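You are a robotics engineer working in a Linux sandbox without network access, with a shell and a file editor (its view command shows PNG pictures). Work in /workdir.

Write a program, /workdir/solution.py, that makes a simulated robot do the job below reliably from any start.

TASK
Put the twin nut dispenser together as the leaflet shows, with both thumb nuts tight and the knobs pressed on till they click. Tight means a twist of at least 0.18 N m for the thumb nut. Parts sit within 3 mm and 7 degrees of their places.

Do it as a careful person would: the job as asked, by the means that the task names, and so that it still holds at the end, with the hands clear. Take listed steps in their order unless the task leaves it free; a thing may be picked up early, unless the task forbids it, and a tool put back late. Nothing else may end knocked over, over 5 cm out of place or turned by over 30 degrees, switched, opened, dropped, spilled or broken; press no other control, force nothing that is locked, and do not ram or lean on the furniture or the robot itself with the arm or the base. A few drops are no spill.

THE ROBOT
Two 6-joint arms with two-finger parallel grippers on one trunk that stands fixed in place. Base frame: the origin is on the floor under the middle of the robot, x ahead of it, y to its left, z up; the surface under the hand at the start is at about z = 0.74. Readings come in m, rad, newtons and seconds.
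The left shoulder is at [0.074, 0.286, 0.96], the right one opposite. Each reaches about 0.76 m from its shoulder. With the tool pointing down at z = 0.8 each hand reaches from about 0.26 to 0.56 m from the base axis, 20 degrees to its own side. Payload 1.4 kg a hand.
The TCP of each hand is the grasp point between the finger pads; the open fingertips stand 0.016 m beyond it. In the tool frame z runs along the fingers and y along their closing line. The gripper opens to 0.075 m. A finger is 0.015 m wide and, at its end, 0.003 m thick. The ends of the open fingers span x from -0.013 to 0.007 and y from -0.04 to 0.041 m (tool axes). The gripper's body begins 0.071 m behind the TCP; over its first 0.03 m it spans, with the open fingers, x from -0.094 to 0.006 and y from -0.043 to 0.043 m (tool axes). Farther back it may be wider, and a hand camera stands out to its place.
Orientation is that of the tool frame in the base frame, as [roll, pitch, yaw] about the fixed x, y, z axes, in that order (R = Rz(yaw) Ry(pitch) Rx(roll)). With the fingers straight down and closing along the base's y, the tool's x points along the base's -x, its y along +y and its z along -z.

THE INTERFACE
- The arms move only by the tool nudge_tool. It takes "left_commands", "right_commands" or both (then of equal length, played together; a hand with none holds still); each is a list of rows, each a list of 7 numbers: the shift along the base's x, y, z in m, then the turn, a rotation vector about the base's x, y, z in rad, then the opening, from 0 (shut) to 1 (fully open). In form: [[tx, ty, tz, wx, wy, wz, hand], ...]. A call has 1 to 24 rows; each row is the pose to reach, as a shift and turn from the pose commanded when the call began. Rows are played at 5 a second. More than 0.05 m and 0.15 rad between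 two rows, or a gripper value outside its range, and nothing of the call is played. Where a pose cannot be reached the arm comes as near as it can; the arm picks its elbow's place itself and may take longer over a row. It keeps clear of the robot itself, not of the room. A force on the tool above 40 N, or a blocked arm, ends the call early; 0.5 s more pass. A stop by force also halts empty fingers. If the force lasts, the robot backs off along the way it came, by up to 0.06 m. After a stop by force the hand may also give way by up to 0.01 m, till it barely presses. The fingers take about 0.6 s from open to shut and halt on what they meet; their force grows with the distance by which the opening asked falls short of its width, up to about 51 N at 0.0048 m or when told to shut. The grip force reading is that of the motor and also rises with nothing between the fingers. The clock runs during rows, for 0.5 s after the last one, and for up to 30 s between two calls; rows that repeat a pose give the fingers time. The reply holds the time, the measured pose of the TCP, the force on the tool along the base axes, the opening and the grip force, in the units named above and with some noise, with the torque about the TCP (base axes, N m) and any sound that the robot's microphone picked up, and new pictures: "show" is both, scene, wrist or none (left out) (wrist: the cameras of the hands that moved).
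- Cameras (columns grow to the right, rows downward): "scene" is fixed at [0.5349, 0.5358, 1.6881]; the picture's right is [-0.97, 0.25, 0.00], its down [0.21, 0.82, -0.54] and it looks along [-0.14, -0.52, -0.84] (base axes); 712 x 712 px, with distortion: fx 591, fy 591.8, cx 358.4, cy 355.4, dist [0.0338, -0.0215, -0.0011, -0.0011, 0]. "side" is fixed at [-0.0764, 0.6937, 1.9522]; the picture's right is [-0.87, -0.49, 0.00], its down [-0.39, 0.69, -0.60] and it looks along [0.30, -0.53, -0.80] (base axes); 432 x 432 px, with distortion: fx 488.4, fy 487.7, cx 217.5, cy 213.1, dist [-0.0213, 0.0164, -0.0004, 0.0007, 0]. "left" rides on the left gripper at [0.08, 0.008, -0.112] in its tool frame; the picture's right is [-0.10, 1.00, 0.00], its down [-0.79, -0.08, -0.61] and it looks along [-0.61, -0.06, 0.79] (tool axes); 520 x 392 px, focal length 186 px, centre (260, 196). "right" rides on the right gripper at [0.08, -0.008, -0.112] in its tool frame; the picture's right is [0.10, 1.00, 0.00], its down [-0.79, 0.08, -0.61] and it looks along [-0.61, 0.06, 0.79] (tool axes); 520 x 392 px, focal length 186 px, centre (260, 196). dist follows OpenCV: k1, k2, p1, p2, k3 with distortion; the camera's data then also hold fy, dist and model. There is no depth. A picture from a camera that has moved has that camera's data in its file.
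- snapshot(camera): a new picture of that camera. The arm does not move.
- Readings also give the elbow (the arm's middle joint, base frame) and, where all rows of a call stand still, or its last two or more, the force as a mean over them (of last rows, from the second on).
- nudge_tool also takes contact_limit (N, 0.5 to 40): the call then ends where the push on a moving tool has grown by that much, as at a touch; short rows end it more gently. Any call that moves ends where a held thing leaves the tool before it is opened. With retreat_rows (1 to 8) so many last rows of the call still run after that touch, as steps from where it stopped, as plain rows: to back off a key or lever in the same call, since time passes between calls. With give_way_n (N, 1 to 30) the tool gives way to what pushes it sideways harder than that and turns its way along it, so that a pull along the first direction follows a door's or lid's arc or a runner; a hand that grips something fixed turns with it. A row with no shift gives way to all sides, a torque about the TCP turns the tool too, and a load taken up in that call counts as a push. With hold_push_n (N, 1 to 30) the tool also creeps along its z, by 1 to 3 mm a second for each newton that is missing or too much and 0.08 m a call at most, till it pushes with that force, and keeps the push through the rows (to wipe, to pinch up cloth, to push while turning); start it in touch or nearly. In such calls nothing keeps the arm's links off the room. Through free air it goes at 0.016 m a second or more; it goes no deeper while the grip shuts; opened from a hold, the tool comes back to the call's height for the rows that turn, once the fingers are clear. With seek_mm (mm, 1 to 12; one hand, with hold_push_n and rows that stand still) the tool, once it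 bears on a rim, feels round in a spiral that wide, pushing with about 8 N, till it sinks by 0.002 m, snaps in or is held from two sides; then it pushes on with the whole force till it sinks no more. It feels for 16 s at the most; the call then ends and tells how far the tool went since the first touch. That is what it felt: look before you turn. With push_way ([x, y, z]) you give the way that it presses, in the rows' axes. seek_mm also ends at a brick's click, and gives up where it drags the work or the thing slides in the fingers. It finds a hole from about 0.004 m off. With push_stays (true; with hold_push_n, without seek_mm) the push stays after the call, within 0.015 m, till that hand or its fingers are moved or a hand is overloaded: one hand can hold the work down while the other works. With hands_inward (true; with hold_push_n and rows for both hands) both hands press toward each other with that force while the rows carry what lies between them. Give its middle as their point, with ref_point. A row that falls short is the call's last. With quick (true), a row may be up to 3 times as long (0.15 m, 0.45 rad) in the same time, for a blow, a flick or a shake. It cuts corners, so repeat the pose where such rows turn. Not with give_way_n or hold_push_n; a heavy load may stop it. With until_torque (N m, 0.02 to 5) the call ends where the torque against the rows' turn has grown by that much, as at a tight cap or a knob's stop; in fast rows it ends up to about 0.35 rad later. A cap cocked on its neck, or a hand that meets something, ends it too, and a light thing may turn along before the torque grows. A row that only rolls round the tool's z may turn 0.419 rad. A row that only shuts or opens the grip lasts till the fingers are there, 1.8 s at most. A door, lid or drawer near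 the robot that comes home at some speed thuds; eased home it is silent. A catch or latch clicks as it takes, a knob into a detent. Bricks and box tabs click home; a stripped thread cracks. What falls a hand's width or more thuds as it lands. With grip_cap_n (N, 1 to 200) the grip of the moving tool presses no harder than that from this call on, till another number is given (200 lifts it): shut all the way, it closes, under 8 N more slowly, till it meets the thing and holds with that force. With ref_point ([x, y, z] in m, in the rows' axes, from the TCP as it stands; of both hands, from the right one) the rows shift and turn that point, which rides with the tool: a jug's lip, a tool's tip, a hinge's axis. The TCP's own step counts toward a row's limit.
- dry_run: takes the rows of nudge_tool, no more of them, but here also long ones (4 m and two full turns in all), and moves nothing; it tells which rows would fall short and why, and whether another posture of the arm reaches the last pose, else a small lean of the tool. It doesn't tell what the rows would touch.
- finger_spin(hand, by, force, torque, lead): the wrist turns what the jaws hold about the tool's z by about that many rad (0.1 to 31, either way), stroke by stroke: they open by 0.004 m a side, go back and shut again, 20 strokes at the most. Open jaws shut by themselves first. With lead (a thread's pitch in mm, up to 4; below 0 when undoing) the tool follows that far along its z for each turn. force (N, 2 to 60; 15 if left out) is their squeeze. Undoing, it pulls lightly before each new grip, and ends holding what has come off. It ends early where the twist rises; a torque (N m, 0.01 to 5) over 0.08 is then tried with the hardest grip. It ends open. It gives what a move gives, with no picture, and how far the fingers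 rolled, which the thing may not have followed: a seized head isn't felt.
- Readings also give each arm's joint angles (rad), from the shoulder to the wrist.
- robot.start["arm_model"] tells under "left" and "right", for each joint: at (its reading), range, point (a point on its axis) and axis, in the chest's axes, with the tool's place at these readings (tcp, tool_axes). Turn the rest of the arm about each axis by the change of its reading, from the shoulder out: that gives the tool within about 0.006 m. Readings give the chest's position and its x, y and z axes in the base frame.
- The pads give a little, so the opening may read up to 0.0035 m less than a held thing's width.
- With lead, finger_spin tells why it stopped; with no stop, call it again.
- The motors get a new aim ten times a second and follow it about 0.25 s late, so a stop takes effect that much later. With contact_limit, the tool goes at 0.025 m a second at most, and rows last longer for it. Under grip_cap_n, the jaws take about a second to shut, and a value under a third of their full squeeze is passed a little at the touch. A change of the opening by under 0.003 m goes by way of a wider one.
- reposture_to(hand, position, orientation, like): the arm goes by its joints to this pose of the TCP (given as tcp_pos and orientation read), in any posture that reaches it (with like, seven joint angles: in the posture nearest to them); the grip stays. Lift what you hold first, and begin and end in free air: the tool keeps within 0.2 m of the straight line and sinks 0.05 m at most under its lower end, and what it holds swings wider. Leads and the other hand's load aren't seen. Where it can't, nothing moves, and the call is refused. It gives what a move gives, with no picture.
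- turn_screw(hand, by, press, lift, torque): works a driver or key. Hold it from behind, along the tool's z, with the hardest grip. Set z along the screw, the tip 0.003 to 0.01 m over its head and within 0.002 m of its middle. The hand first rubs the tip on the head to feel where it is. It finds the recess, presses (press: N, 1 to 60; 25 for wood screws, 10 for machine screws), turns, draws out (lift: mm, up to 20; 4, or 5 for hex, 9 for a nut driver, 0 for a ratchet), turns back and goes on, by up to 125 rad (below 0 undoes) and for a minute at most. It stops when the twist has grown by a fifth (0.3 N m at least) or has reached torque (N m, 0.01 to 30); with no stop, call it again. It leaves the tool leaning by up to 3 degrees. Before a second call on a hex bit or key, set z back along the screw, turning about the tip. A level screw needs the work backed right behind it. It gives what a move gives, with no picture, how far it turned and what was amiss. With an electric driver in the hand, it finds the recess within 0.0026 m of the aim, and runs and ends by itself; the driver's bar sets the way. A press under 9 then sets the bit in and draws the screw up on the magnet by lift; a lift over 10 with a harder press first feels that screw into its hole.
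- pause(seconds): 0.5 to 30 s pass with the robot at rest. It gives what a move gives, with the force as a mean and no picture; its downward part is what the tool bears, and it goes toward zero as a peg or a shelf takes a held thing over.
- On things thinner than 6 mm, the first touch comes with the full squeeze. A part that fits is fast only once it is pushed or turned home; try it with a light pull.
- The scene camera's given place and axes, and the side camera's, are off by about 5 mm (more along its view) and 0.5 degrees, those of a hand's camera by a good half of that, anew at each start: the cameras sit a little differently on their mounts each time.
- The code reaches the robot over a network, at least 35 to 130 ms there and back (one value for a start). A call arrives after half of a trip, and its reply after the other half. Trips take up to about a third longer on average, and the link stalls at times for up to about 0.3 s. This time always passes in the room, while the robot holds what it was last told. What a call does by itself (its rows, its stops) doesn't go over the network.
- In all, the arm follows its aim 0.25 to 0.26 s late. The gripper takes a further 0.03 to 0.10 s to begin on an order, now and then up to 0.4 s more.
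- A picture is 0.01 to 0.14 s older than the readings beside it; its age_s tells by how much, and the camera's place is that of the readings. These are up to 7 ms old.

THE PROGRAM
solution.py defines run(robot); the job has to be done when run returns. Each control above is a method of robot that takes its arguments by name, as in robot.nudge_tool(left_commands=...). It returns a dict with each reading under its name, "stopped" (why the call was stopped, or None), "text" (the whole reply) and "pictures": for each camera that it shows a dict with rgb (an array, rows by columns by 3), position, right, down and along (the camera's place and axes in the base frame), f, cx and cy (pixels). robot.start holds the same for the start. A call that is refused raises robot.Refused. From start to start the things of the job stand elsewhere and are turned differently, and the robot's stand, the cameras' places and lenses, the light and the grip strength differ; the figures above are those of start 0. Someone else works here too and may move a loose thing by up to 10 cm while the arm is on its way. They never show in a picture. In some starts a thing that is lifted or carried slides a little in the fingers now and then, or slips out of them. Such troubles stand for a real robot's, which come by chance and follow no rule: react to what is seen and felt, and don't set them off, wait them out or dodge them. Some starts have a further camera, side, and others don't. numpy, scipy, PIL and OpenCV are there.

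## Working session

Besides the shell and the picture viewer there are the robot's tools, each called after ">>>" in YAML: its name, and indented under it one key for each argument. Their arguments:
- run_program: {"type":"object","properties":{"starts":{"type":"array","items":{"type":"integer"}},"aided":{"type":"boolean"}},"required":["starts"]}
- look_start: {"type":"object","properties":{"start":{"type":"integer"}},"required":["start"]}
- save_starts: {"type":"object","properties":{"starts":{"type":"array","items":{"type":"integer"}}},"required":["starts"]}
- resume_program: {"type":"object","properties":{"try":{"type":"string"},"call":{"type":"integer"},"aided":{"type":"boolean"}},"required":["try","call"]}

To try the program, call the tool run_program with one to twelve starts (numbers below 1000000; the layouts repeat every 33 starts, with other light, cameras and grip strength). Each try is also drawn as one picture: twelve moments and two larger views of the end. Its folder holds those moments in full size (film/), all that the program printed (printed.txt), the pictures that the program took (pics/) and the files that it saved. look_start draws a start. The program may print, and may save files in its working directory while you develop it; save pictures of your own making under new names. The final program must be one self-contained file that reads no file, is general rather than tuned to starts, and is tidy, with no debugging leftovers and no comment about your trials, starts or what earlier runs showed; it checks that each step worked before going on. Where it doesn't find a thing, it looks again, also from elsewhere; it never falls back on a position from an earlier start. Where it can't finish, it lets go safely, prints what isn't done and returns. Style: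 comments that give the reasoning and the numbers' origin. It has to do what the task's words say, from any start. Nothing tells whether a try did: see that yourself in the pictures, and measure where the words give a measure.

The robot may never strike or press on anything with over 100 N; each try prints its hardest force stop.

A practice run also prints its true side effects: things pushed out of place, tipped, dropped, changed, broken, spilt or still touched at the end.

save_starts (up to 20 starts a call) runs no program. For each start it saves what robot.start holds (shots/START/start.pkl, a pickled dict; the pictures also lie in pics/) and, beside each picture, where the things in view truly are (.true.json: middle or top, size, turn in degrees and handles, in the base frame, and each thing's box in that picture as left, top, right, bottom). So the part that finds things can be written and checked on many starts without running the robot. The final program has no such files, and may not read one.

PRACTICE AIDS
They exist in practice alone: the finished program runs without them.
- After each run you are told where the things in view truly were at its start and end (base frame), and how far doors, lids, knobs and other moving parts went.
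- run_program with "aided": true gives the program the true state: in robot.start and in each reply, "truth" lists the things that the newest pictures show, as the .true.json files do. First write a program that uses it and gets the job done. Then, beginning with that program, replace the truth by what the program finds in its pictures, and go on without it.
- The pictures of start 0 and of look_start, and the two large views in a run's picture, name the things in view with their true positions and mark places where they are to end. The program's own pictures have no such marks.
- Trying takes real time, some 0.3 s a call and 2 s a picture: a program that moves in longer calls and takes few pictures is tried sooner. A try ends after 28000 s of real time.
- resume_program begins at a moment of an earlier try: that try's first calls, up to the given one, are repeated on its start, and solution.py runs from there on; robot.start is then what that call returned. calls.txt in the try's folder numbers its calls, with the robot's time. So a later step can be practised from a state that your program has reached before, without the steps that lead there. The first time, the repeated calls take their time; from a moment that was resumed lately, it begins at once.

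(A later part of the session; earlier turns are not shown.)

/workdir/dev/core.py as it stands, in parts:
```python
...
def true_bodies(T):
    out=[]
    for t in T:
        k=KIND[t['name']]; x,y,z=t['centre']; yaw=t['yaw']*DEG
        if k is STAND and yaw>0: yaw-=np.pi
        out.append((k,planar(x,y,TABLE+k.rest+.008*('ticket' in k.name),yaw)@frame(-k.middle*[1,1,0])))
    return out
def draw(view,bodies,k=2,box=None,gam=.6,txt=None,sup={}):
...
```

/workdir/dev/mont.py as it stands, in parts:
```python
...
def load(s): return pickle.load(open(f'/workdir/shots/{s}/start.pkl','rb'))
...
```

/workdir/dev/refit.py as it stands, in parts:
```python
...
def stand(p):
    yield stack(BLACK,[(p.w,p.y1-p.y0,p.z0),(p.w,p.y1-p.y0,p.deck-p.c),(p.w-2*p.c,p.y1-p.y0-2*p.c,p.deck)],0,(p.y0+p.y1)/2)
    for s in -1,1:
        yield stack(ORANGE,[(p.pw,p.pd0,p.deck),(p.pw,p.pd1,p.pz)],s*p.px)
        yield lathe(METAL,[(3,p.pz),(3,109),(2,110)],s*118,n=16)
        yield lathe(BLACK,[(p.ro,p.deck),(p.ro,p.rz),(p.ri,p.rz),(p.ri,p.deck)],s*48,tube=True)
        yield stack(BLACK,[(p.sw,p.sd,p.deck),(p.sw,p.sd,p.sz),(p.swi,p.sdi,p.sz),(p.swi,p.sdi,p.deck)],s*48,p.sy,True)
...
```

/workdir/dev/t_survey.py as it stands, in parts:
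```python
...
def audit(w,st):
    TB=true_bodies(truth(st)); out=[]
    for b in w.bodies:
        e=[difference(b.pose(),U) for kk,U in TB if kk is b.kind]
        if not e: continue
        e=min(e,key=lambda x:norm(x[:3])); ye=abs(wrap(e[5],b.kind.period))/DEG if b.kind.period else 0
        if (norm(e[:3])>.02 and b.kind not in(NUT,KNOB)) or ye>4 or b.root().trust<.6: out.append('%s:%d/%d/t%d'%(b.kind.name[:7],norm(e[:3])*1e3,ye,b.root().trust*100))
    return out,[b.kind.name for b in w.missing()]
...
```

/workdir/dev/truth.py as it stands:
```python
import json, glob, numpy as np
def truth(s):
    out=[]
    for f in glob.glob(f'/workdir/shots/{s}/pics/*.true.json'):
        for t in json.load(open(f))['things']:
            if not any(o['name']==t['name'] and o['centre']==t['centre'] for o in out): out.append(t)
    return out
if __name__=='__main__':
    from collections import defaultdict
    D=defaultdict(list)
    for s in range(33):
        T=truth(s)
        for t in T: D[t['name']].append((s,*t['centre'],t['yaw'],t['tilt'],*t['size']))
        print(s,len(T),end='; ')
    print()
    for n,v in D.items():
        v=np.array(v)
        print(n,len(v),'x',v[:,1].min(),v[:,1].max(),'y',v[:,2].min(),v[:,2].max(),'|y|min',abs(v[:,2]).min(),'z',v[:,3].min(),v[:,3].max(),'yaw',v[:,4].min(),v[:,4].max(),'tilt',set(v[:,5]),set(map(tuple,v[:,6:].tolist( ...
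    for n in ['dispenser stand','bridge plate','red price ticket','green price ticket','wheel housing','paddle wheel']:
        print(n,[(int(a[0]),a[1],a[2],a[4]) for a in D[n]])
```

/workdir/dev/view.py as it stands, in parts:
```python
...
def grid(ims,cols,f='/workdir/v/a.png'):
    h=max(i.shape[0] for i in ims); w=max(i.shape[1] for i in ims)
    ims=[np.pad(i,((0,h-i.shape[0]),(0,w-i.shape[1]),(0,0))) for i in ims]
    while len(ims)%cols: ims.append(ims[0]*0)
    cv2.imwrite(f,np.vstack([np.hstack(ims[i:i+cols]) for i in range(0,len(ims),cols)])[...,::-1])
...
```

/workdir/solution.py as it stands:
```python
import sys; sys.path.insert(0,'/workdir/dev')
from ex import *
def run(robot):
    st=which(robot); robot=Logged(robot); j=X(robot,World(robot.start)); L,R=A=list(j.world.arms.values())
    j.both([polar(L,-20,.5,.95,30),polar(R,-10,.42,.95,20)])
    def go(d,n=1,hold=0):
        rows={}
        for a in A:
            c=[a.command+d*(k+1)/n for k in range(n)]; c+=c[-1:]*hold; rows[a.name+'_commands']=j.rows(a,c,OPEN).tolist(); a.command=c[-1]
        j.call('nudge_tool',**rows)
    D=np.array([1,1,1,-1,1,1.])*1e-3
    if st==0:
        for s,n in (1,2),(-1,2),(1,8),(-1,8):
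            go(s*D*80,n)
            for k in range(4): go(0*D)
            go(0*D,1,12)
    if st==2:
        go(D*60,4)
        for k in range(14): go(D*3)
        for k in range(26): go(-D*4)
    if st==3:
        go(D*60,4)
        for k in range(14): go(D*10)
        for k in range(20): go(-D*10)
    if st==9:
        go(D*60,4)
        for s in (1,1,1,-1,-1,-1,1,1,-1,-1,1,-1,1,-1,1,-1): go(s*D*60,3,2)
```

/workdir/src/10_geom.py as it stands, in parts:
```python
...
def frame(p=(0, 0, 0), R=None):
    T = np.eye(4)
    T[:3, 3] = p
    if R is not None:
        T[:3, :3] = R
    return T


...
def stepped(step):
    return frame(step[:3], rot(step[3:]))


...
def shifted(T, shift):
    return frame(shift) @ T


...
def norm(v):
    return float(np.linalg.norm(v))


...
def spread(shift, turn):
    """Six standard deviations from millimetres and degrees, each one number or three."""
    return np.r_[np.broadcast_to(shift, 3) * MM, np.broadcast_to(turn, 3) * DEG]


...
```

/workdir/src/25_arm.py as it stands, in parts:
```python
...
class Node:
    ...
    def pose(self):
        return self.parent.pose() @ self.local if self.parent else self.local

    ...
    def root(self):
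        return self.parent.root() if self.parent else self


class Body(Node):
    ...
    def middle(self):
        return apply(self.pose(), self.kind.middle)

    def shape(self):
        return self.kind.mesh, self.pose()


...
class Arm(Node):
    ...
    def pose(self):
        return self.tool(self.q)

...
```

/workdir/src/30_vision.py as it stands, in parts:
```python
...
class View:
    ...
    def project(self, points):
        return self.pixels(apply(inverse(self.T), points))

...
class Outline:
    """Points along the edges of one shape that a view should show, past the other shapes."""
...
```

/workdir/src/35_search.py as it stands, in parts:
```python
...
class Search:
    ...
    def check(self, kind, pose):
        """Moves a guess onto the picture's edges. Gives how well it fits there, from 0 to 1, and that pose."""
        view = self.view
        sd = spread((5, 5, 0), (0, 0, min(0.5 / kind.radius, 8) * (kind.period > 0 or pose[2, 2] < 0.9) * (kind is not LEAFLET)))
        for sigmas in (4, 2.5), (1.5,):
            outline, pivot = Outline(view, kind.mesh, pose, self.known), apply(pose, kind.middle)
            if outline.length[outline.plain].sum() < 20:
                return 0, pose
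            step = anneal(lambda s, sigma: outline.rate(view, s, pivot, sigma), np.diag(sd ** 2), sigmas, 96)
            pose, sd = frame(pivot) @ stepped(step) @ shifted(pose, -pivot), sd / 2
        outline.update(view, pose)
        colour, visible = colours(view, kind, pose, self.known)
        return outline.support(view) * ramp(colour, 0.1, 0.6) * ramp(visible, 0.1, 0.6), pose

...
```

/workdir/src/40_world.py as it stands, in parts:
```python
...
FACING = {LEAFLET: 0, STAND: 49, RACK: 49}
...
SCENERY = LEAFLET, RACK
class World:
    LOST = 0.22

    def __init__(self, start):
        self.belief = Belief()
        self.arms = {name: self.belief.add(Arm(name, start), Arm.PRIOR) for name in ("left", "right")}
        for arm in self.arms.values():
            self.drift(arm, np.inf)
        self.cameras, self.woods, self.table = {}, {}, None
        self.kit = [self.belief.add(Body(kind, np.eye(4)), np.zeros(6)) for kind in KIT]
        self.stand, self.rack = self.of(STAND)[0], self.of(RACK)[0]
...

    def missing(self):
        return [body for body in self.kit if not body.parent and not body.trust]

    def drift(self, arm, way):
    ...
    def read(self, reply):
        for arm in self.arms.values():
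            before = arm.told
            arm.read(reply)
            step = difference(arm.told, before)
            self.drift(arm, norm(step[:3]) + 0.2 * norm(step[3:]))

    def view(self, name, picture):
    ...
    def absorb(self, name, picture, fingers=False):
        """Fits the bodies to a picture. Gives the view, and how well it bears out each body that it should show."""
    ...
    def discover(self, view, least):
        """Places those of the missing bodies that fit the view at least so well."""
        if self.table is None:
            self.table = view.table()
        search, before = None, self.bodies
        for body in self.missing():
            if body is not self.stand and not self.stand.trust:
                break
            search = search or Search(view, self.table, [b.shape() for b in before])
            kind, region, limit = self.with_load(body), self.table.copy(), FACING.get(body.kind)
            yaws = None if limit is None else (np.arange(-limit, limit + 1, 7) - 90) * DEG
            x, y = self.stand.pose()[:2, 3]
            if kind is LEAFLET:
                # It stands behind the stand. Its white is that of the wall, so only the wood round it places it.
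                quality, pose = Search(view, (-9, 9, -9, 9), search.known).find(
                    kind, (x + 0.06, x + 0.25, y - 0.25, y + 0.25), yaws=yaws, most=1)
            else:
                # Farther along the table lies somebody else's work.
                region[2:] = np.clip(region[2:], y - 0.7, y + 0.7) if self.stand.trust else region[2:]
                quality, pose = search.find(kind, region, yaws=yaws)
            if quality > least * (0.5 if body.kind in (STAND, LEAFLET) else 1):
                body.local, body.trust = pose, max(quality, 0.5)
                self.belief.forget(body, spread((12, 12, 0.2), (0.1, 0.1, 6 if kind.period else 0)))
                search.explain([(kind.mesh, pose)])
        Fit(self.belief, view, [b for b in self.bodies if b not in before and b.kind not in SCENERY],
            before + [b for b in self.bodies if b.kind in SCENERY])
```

View /workdir/v/a.png

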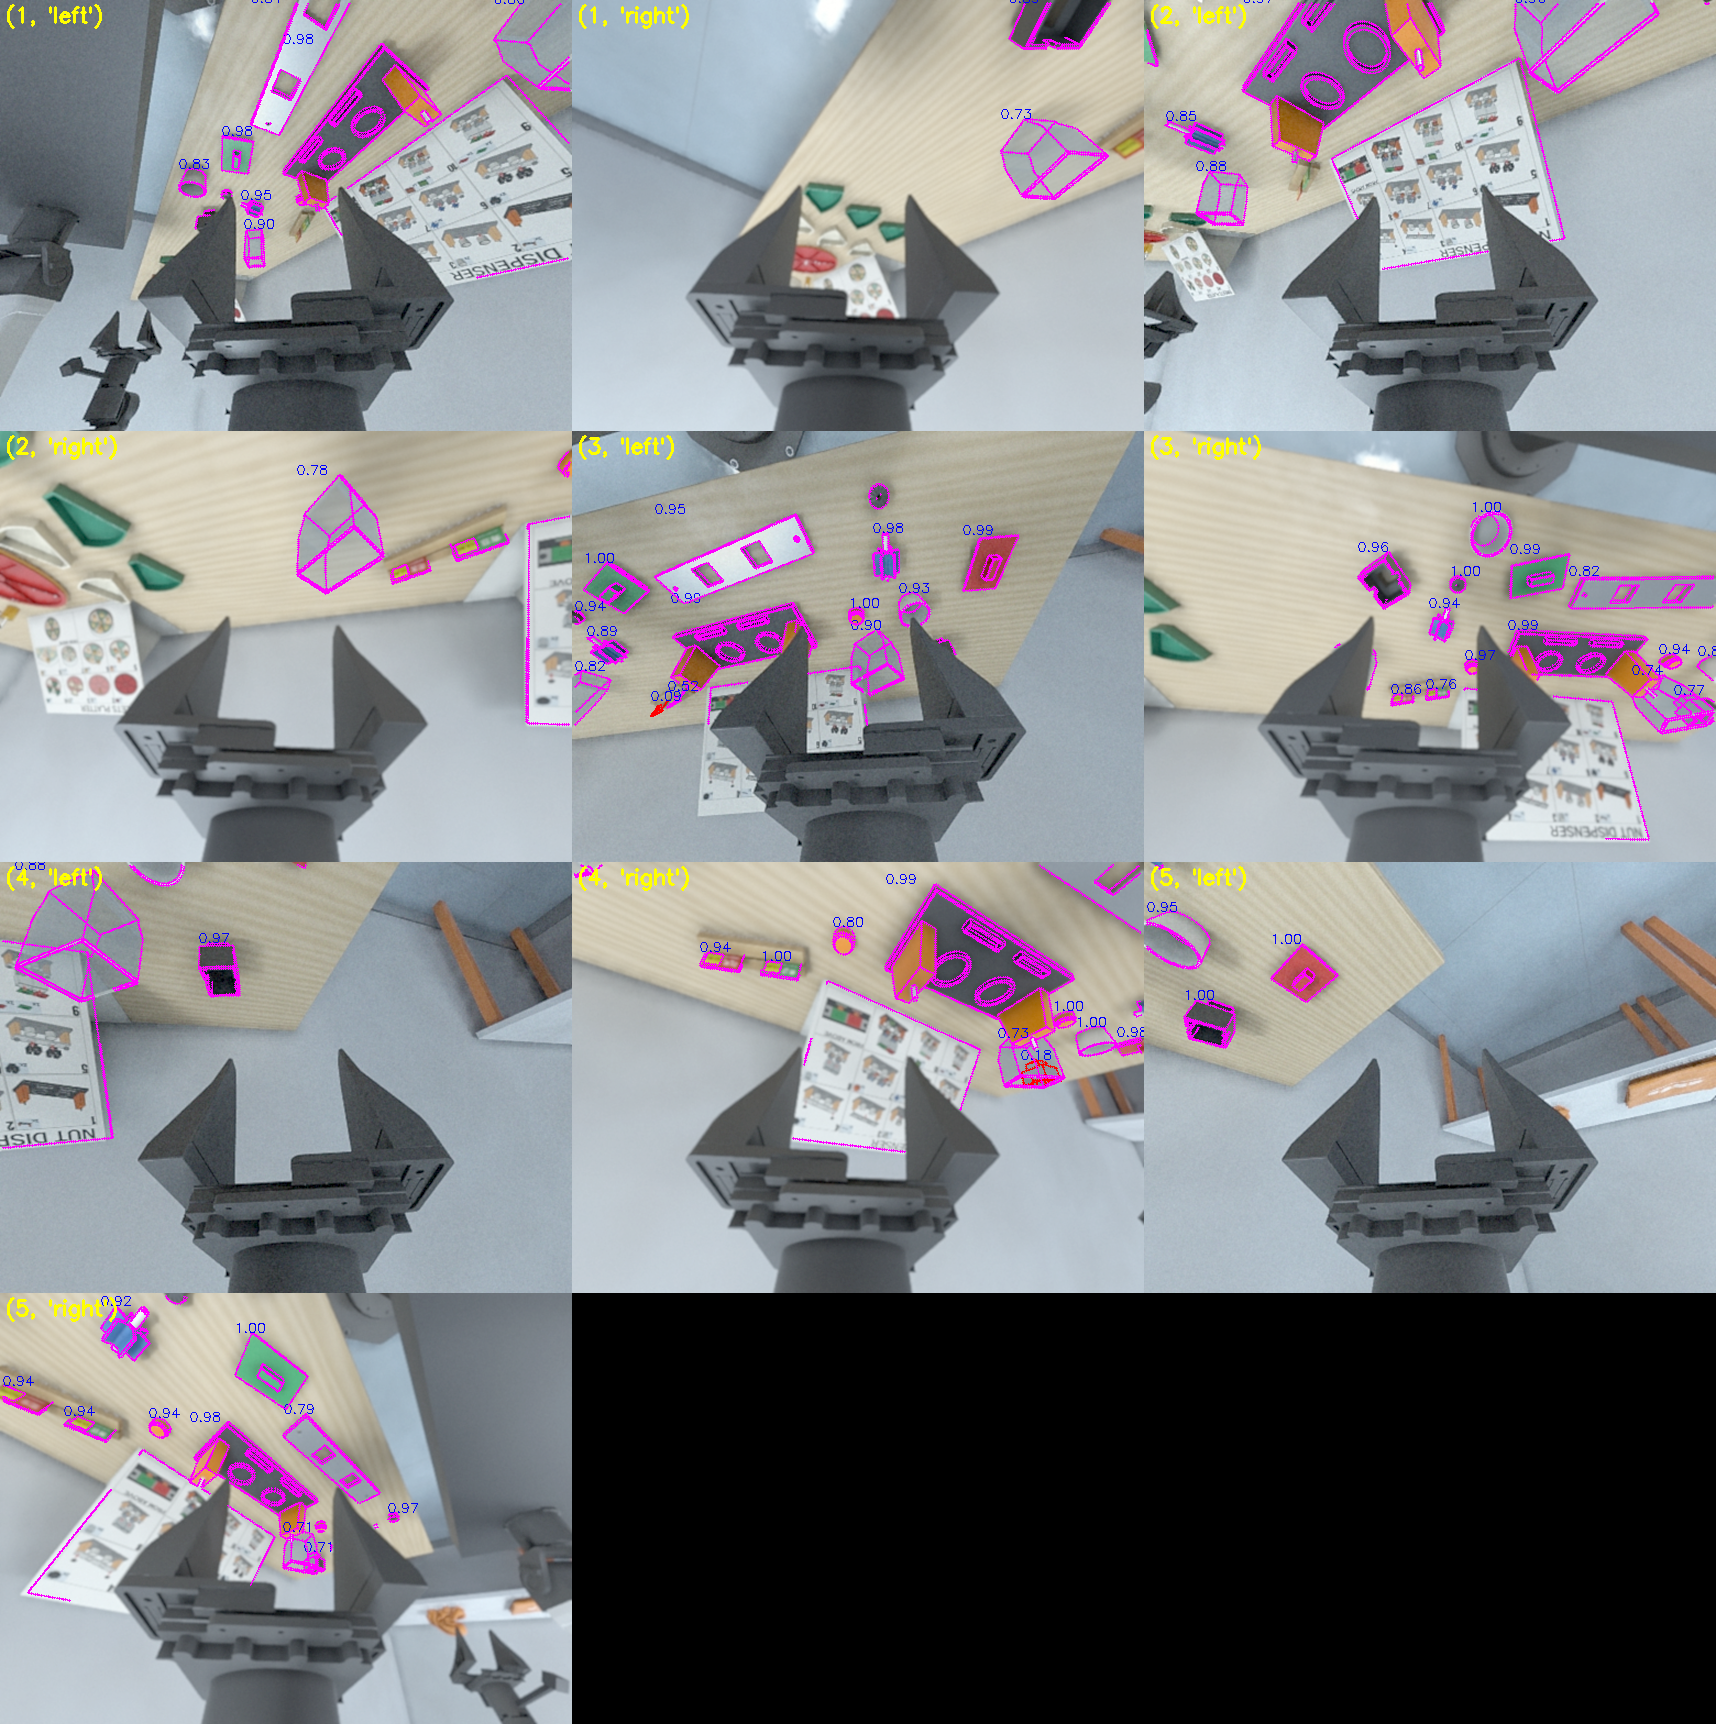

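```bash
cd /workdir; python - <<'EOF'
s=open('src/35_search.py').read()
a=s.index("        sd = spread((5, 5, 0)"); b=s.index("            outline, pivot = Outline(view, kind.mesh")
s=s[:a]+'''        turn = np.clip(0.5 / kind.radius, 5, 8) if kind.period or pose[2, 2] < 0.9 else 0
        sd = spread((4, 4, 0), 0) if kind is LEAFLET else spread(np.array([1, 1, 0]) * (4 + 50 * kind.radius), (0, 0, turn))
        for sigmas in (6, 4, 2.5)[kind.radius < 0.08:], (1.5,):
'''+s[b:]
s=s.replace("pose, sd = frame(pivot) @ stepped(step) @ shifted(pose, -pivot), sd / 2","pose, sd = frame(pivot) @ stepped(step) @ shifted(pose, -pivot), sd / 3")
open('src/35_search.py','w').write(s)
s=open('src/40_world.py').read()
s=s.replace('''    def missing(self):
        return [body for body in self.kit if not body.parent and not body.trust]
''','''    def missing(self, trust=0):
        return [body for body in self.kit if not body.parent and body.trust <= trust]
''')
s=s.replace('''        """Places those of the missing bodies that fit the view at least so well."""''','''        """Places the missing bodies that fit the view at least so well, and doubtful ones that fit better elsewhere."""''')
s=s.replace("search, before = None, self.bodies\n        for body in self.missing():","search, found = None, []\n        for body in self.missing(self.SURE):")
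s=s.replace("[b.shape() for b in before])\n","[b.shape() for b in self.bodies])\n")
s=s.replace("            if kind is LEAFLET:\n","            if body.trust and body.kind in (STAND, LEAFLET):\n                continue\n            if kind is LEAFLET:\n")
s=s.replace('''            if quality > least * (0.5 if body.kind in (STAND, LEAFLET) else 1):
                body.local, body.trust = pose, max(quality, 0.5)
''','''            # These three have colours and sizes that nothing else has.
            quality = np.sqrt(quality) if body.kind in FACING else quality
            if quality > max(least, body.trust + 0.2):
                body.local, body.trust = pose, quality
                found.append(body)
''')
a=s.index("        Fit(self.belief, view, [b for b in self.bodies if b not in before")
s=s[:a]+'''        fitted = [body for body in self.bodies if body.root() in found and body.kind not in SCENERY]
        if fitted:
            Fit(self.belief, view, fitted, [body for body in self.bodies if body not in fitted])
'''
s=s.replace("    LOST = 0.22\n","    LOST, SURE = 0.22, 0.62\n")
open('src/40_world.py','w').write(s)
EOF
cd dev; cat > mk_layouts.py <<'EOF'
from t_survey import *
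out={}
for st in map(int,sys.argv[2:]):
    d=load(st); w=World(d)
    for c in('scene','side','left','right'):
        if c in d['pictures']:
            v,_=w.absorb(c,d['pictures'][c],fingers=c in w.arms); w.discover(v,.55)
    TB=true_bodies(truth(st)); print(st,*audit(w,st))
    L=[(k.name,T) for k,T in TB]; S=next(T for k,T in TB if k is STAND); e=S[:3,3]-w.stand.pose()[:3,3] if w.stand.trust else np.zeros(3)
    for b in w.bodies:
        if b.kind in(NUT,KNOB,LEAFLET) and b.trust>.6 and all(norm(T[:3,3]-b.pose()[:3,3])>.04 for k,T in TB if k is b.kind): L.append((b.kind.name,shifted(b.pose(),e)))
    out[st]=L
pickle.dump(out,open(sys.argv[1],'wb'))
EOF
python mk_layouts.py lay0.pkl $(seq 0 2 32) > /tmp/a.txt & python mk_layouts.py lay1.pkl $(seq 1 2 31) > /tmp/b.txt; wait; sort -n /tmp/a.txt /tmp/b.txt | cut -c1-200; python - <<'EOF'
import pickle,numpy as np
L={**pickle.load(open('lay0.pkl','rb')),**pickle.load(open('lay1.pkl','rb'))}; pickle.dump(L,open('layouts.pkl','wb'))
r=[(min(np.hypot(T[0,3]-.06,abs(T[1,3])-.3) for _ in[0]),st,n,T[:2,3].round(2)) for st in L for n,T in L[st] if n not in('leaflet','stand')]
for x in sorted(r,key=lambda x:-x[0])[:16]: print(x)
for x in sorted(r,key=lambda x:x[0])[:8]: print(x)
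EOF
```

```text
0 [] []
1 [] []
2 [] []
3 [] []
4 ['green t:5/0/t30', 'red tic:5/0/t30'] []
5 ['green t:7/0/t37', 'red tic:7/0/t37'] []
6 [] ['ticket rack']
7 [] []
8 [] ['ticket rack']
9 [] []
10 [] ['ticket rack']
11 [] []
12 ['paddle :1/179/t87', 'paddle :4/165/t75', 'green t:6/0/t31', 'red tic:5/0/t31'] []
13 ['paddle :10/174/t82'] []
14 [] ['ticket rack']
15 [] []
16 [] ['ticket rack']
17 ['stand:30/0/t61', 'knob:11/0/t39'] []
18 [] ['knob']
19 [] []
20 ['stand:20/0/t52', 'housing:6/89/t54'] []
21 [] []
22 [] []
23 [] []
24 [] ['ticket rack', 'thumb nut']
25 ['stand:24/1/t48', 'cup:10/0/t50'] []
26 [] ['ticket rack']
27 [] ['knob']
28 ['green t:13/0/t48', 'red tic:13/0/t48'] []
29 [] []
30 ['stand:26/0/t71'] []
31 [] []
32 ['paddle :9/4/t86'] ['ticket rack']
(np.float64(0.7450125363287151), 30, 'thumb nut', array([ 0.8 , -0.41]))
(np.float64(0.7285986549534661), 19, 'red lid', array([0.69, 0.67]))
(np.float64(0.7199378149546894), 12, 'knob', array([ 0.78, -0.28]))
(np.float64(0.7080944289098652), 19, 'knob', array([0.72, 0.04]))
(np.float64(0.6863308240200202), 29, 'hopper', array([0.71, 0.07]))
(np.float64(0.679377656388551), 32, 'housing', array([ 0.74, -0.22]))
(np.float64(0.6765774161173279), 22, 'hopper', array([0.73, 0.36]))
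(np.float64(0.6637017402418048), 17, 'knob', array([0.67, 0.55]))
(np.float64(0.661489864064857), 22, 'red ticket', array([ 0.72, -0.34]))
(np.float64(0.6591934465693664), 26, 'hopper', array([ 0.65, -0.59]))
(np.float64(0.6572865950917826), 21, 'red ticket', array([ 0.71, -0.38]))
(np.float64(0.6571286023298636), 14, 'hopper', array([0.72, 0.29]))
(np.float64(0.6563701818697825), 22, 'green ticket', array([ 0.72, -0.26]))
(np.float64(0.6540318746259778), 21, 'green ticket', array([ 0.71, -0.3 ]))
(np.float64(0.6512733681028265), 4, 'housing', array([ 0.69, -0.45]))
(np.float64(0.6487896423340926), 1, 'hopper', array([ 0.71, -0.27]))
(np.float64(0.1643958636949239), 7, 'housing', array([ 0.21, -0.24]))
(np.float64(0.16933103672983285), 18, 'housing', array([ 0.23, -0.33]))
(np.float64(0.17578680269007685), 18, 'cup', array([0.23, 0.32]))
(np.float64(0.18560711193270585), 29, 'cup', array([0.24, 0.28]))
(np.float64(0.1889576672167605), 18, 'thumb nut', array([0.2 , 0.17]))
(np.float64(0.1909685838037241), 18, 'cup', array([ 0.23, -0.21]))
(np.float64(0.198359625378966), 7, 'thumb nut', array([ 0.21, -0.43]))
(np.float64(0.19968276428438253), 23, 'thumb nut', array([ 0.25, -0.36]))
```

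```bash
cd /workdir/dev; cat > t_v.py <<'EOF'
from t_survey import *
ims=[]
for st in map(int,sys.argv[1:]):
    d=load(st); w=World(d); v=w.view('scene',d['pictures']['scene']); w.discover(v,.55)
    c=v.project(w.stand.middle()[None])[0]; box=np.r_[c-130,c+130].clip(0)
    print(st,[(t['yaw'],t['centre']) for t in truth(st) if 'stand' in t['name']],[(t['name'],t['centre']) for t in truth(st) if t['centre'][0]>.7])
    ims+=[draw(v,[],1.7,box,txt=st),draw(v,w.bodies,1.7,box,txt=st)]
grid(ims,4)
EOF
python t_v.py 17 20 25 30; python - <<'EOF'
import sys; sys.path.insert(0,'/workdir/dev')
from truth import truth
print([(s,t['yaw']) for s in range(33) for t in truth(s) if 'stand' in t['name']])
print([(t['name'],t['centre']) for s in (12,19) for t in truth(s) if t['centre'][0]>.68])
EOF
```

```text
17 [(74.0, [0.58, 0.032, 0.795])] []
20 [(111.0, [0.474, 0.181, 0.795])] []
25 [(81.0, [0.512, -0.006, 0.795])] []
30 [(80.0, [0.587, -0.019, 0.795])] []
[(0, -90.0), (1, -105.0), (2, -91.0), (3, -83.0), (4, -114.0), (5, -94.0), (6, -90.0), (7, -90.0), (8, -82.0), (9, -85.0), (10, -89.0), (11, -94.0), (12, -81.0), (13, -90.0), (14, -90.0), (15, -95.0), (16, -90.0), (17, 74.0), (18, -68.0), (19, -82.0), (20, 111.0), (21, -89.0), (22, -94.0), (23, -87.0), (24, -90.0), (25, 81.0), (26, -91.0), (27, -87.0), (28, -88.0), (29, -93.0), (30, 80.0), (31, -97.0), (32, -102.0)]
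[('green price ticket', [0.688, -0.242, 0.769]), ('red hopper lid', [0.69, 0.666, 0.754])]
```

View /workdir/v/a.png

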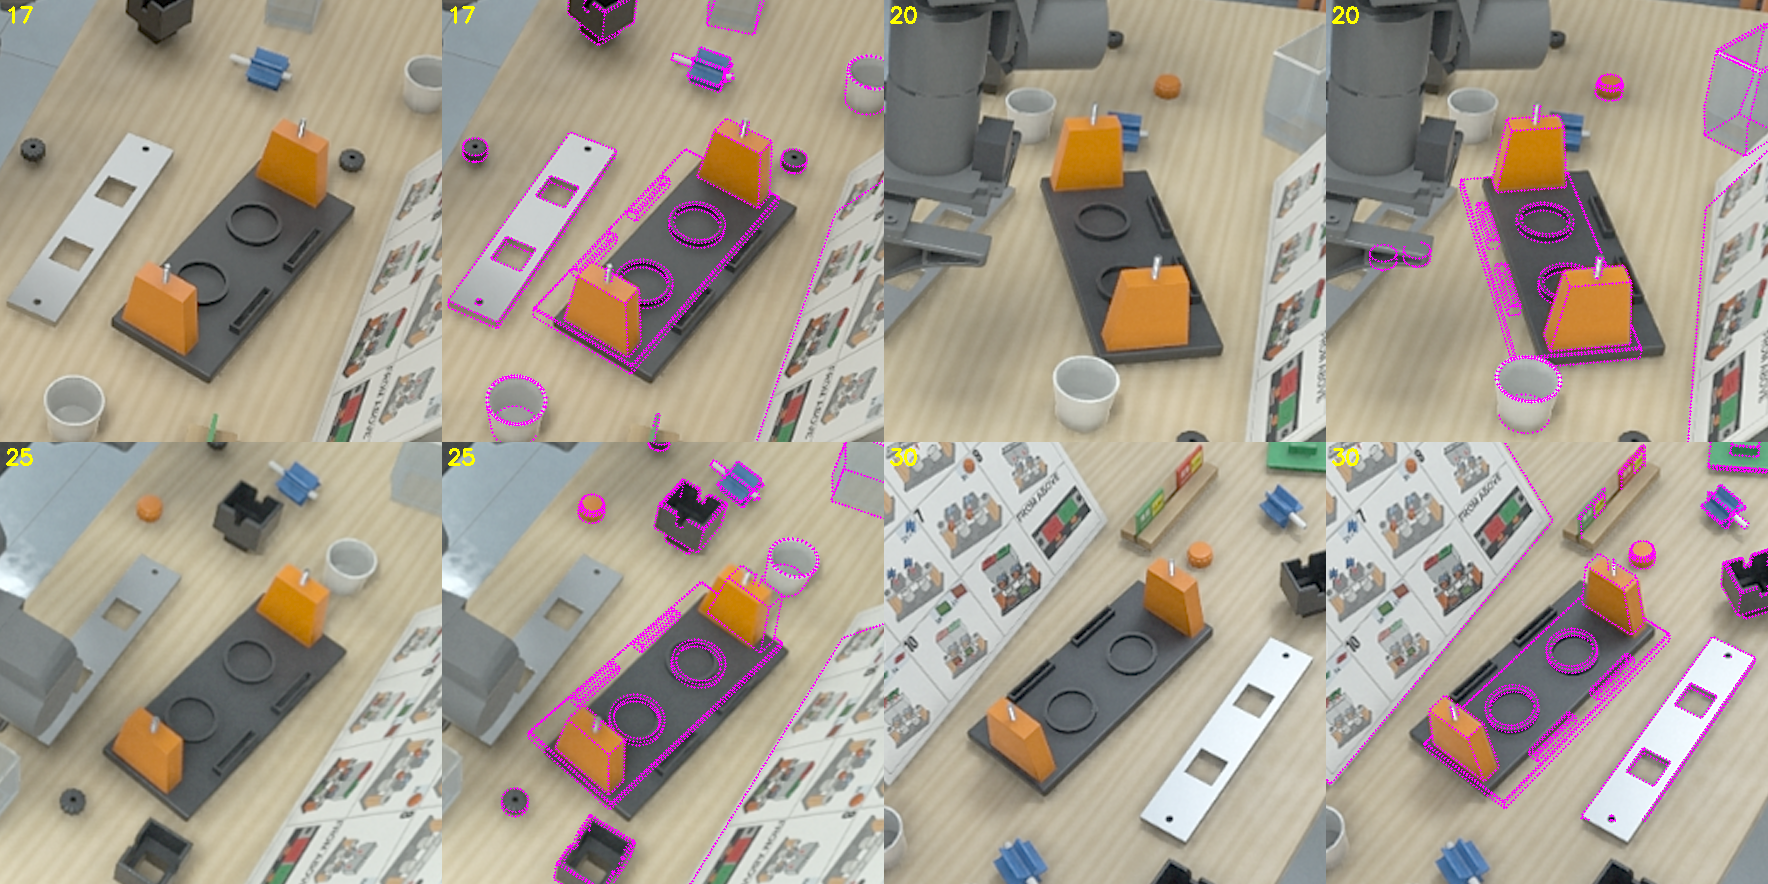

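```bash
cd /workdir; for r in 014 015 016; do echo "#### $r"; sed -n '3,60p' runs/${r}_start24/solution.py | cut -c1-260; done; grep -h "STOP" runs/020_*/printed.txt | sort | uniq -c | head; grep -h "width" runs/020_*/printed.txt | cut -c1-120 | head -40
```

```text
#### 014
def run(robot):
    j=begin(robot,24); S=j.stand; w=j.world; arm=j.arm; b=j.nut=arm.held; j.seat=None
    j.fingers(arm,.05,show='wrist'); arm.held=None; b.parent,b.local=S,at(-118,0,104); w.belief.forget(b,spread(.3,.5)); j.look(arm.name); print(tr(j,b))
    P=b.pose(); v,g,y0,y1=sweep(j,arm,P,GRIPS[NUT]); print('sweep',g.tilt,y0/DEG,y1/DEG)
    pose=lambda y:b.pose()@hinge(2,y)@g.T
    j.line(arm,shifted(arm.pose(),.03*EZ)); j.travel(arm,shifted(pose(y0),.03*EZ),g.opening,show='wrist'); j.look(arm.name); j.reach(arm,pose(y0))
    for i in range(3):
        j.fingers(arm,0,grip_cap_n=30); state(j,arm,'shut')
        ys=np.linspace(y0,y1,13)
        j.follow(arm,arm.solve(np.array([pose(y) for y in ys[1:]]))[0],1.3,hold=0,until_torque=.3,show='wrist'); state(j,arm,'turned'); print(tr(j,b),(difference(arm.pose(),pose(y1))*U).round(1))
        j.fingers(arm,g.opening); state(j,arm,'open')
        j.follow(arm,arm.solve(np.array([pose(y) for y in ys[::-1][1:]]))[0],2.5,hold=1,quick=True,show='wrist'); state(j,arm,'back'); print(tr(j,b),(difference(arm.pose(),pose(y0))*U).round(1))
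        j.look(arm.name)
    j.y=g,y0,y1
    checkpoint(j,'nut turned')
#### 015
def run(robot):
    j=begin(robot,24); S=j.stand; w=j.world; arm=j.arm; b=j.nut; g,y0,y1=j.y; y1=y0-180*DEG
    pose=lambda y:b.pose()@hinge(2,y)@g.T
    j.fingers(arm,0,grip_cap_n=30)
    for i in range(12):
        b.local[2,3]=max(.098,.102-i*.0005)
        Q=arm.solve(np.array([pose(y) for y in np.linspace(y0,y1,25)[1:]]))[0]
        r=j.play(arm,j.led(arm,Q),until_torque=.3); state(j,arm,'turned'); print((difference(arm.pose(),pose(y1))*U).round(1))
        if r['stopped']: print(r['text']); break
        Q=arm.solve(np.array([pose(y) for y in np.linspace(y1,y0,11)[1:]]))[0]; c=j.led(arm,Q)
        j.play(arm,[arm.command,*c,c[-1],c[-1]],[g.opening]*12+[0],quick=True); state(j,arm,'back'); print((difference(arm.pose(),pose(y0))*U).round(1))
    j.call('pause',seconds=1); state(j,arm); j.look('left'); print(tr(j,b))
    checkpoint(j,'nut seated')
#### 016
def run(robot):
    j=begin(robot,24); S=j.stand; w=j.world; arm=j.arm; b=j.nut; g,y0,y1=j.y; y1=y0-180*DEG
    pose=lambda y:b.pose()@hinge(2,y)@g.T
    j.fingers(arm,0,grip_cap_n=30)
    for i in range(12):
        b.local[2,3]=max(.098,.102-i*.0005)
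        Q=arm.solve(np.array([pose(y) for y in np.linspace(y0,y1,24)[1:]]))[0]
        r=j.play(arm,j.led(arm,Q),until_torque=.3); state(j,arm,'turned'); print((difference(arm.pose(),pose(y1))*U).round(1))
        if r['stopped']: print(r['text']); break
        Q=arm.solve(np.array([pose(y) for y in np.linspace(y1,y0,11)[1:]]))[0]; c=j.led(arm,Q)
        j.play(arm,[arm.command,*c,c[-1],c[-1]],[g.opening]*12+[0],quick=True); state(j,arm,'back'); print((difference(arm.pose(),pose(y0))*U).round(1))
    j.call('pause',seconds=1); state(j,arm); j.look('left'); print(tr(j,b))
    checkpoint(j,'nut seated')
      1   STOP 11 stopped in row 9 (right hand): the held thing left the tool; the commanded pose is now the measured one
      1   STOP 63 stopped in row 1 (left hand): the force on the tool passed its limit at 40 N (the readings are from after the stop); the commanded pose is now the measured one
   width 0.0623 force 39.8 in hand [ 3.1 -0.  -0.5  0.   0.7 -0.7]
   width 0.0574 force 24.8 in hand [ 2.4 -0.2 -1.3  0.1  0.8 -0.3]
   width 0.0217 force 10.8 in hand [ 3.8  0.2  0.4 -0.9  1.3  0.6]
   width 0.0273 force 40.1 in hand [ 4.7 -0.1  1.  -0.1 -1.   0.1]
   width 0.0024 force 28.3 in hand [-2.8  0.1  0.7  0.5 -1.2  0.1]
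   width 0.0353 force 23.9 in hand [-0.2  0.3  0.9 -0.2 -0.4  0.7]
   width 0.0536 force 12.9 in hand [ 2.8 -0.3 -1.   0.  -0.4 -0.3]
   width 0.0623 force 32.8 in hand [ 2.3 -0.1  0.8  0.2  0.4 -0.5]
   width 0.0576 force 21.6 in hand [ 0.2 -0.2 -0.   0.2  1.  -0.2]
   width 0.0216 force 10.3 in hand [ 3.7  0.1  0.1 -0.2  1.4  0.6]
   width 0.0007 force 0.1 in hand [ 7.5 -0.1  3.4  0.   1.  -0. ]
   width 0.0025 force 27.7 in hand [-0.5  0.1 -1.5  0.6 -0.5  0.2]
   width 0.0133 force 22.8 in hand [-0.6  0.1 -0.8 -0.1  0.3  0.2]
   width 0.0536 force 13.3 in hand [ 3.2 -0.  -1.3 -0.   0.1  0.2]
   width 0.0622 force 32.7 in hand [ 1.4  0.1  0.9  0.1 -0.  -0.2]
   width 0.0574 force 20.8 in hand [ 0.6 -0.3 -2.3  0.4  1.4 -0.1]
   width 0.0214 force 14.9 in hand [ 3.2 -0.1 -0.5  0.1  1.3  0.5]
   width 0.0278 force 33.0 in hand [ 1.7  0.2 -0.3 -0.3  1.4 -0.1]
   width 0.0027 force 28.4 in hand [ 1.6  0.3 -1.4  0.9  0.   0.8]
   width 0.0352 force 20.6 in hand [ 6.4 -0.6  0.6  1.2  0.1 -1.5]
   width 0.0533 force 12.2 in hand [ 5.2 -0.  -0.2 -0.2  2.3  0.4]
   width 0.0623 force 37.5 in hand [ 0.6 -0.1  0.  -0.1  0.6 -0.3]
   width 0.0575 force 21.6 in hand [ 1.3 -0.1 -2.3  0.2  0.9 -0.1]
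   width 0.0217 force 12.0 in hand [ 2.9 -0.1 -0.4  0.2  0.3  0.7]
   width 0.0272 force 33.6 in hand [-0.7 -0.1 -1.3 -0.4  0.3 -0.2]
   width 0.0027 force 24.2 in hand [-0.9  0.2 -0.9  0.1 -0.8  0. ]
   width 0.0354 force 22.2 in hand [ 1.1 -0.  -1.1  0.2 -0.2  0.3]
    c,arm,g,here,there=j.choose(b,seat,grips); print(b.kind.name,arm.name,'tilt',g.tilt,'w',g.width,'cost %.1f'%c)
   width 0.0624 force 35.9 in hand [ 0.9 -0.1  0.2  0.2  0.3 -0.4]
   width 0.0575 force 24.9 in hand [ 1.1  0.6 -0.3 -0.4  0.8  0.5]
   width 0.0216 force 10.4 in hand [ 2.7 -0.1 -0.3 -0.1  1.5 -0.1]
   width 0.0277 force 35.3 in hand [-4.9  0.1 -1.7 -0.  -0.7  0. ]
   width 0.0025 force 28.4 in hand [ 1.  -0.1 -3.   0.8  0.3  0.7]
   width 0.0132 force 25.5 in hand [-1.4  0.   1.3  0.2  0.5 -0. ]
   width 0.0533 force 9.8 in hand [-7.1 -0.2  2.4 -0.4 -2.1 -0.2]
   width 0.0625 force 37.4 in hand [-1.1  0.   0.9  0.1  0.3  0.1]
   width 0.0476 force 20.9 in hand [ 1.4  0.1 -0.8 -0.1  0.3 -0.1]
   width 0.0217 force 15.9 in hand [-0.7 -0.1  0.5  0.1  0.7  0.2]
   width 0.0274 force 35.3 in hand [-0.7  0.   0.2 -0.2 -0.2 -0. ]
   width 0.0027 force 25.8 in hand [-2.1 -0.3 -0.5  1.  -0.7  0.7]
```

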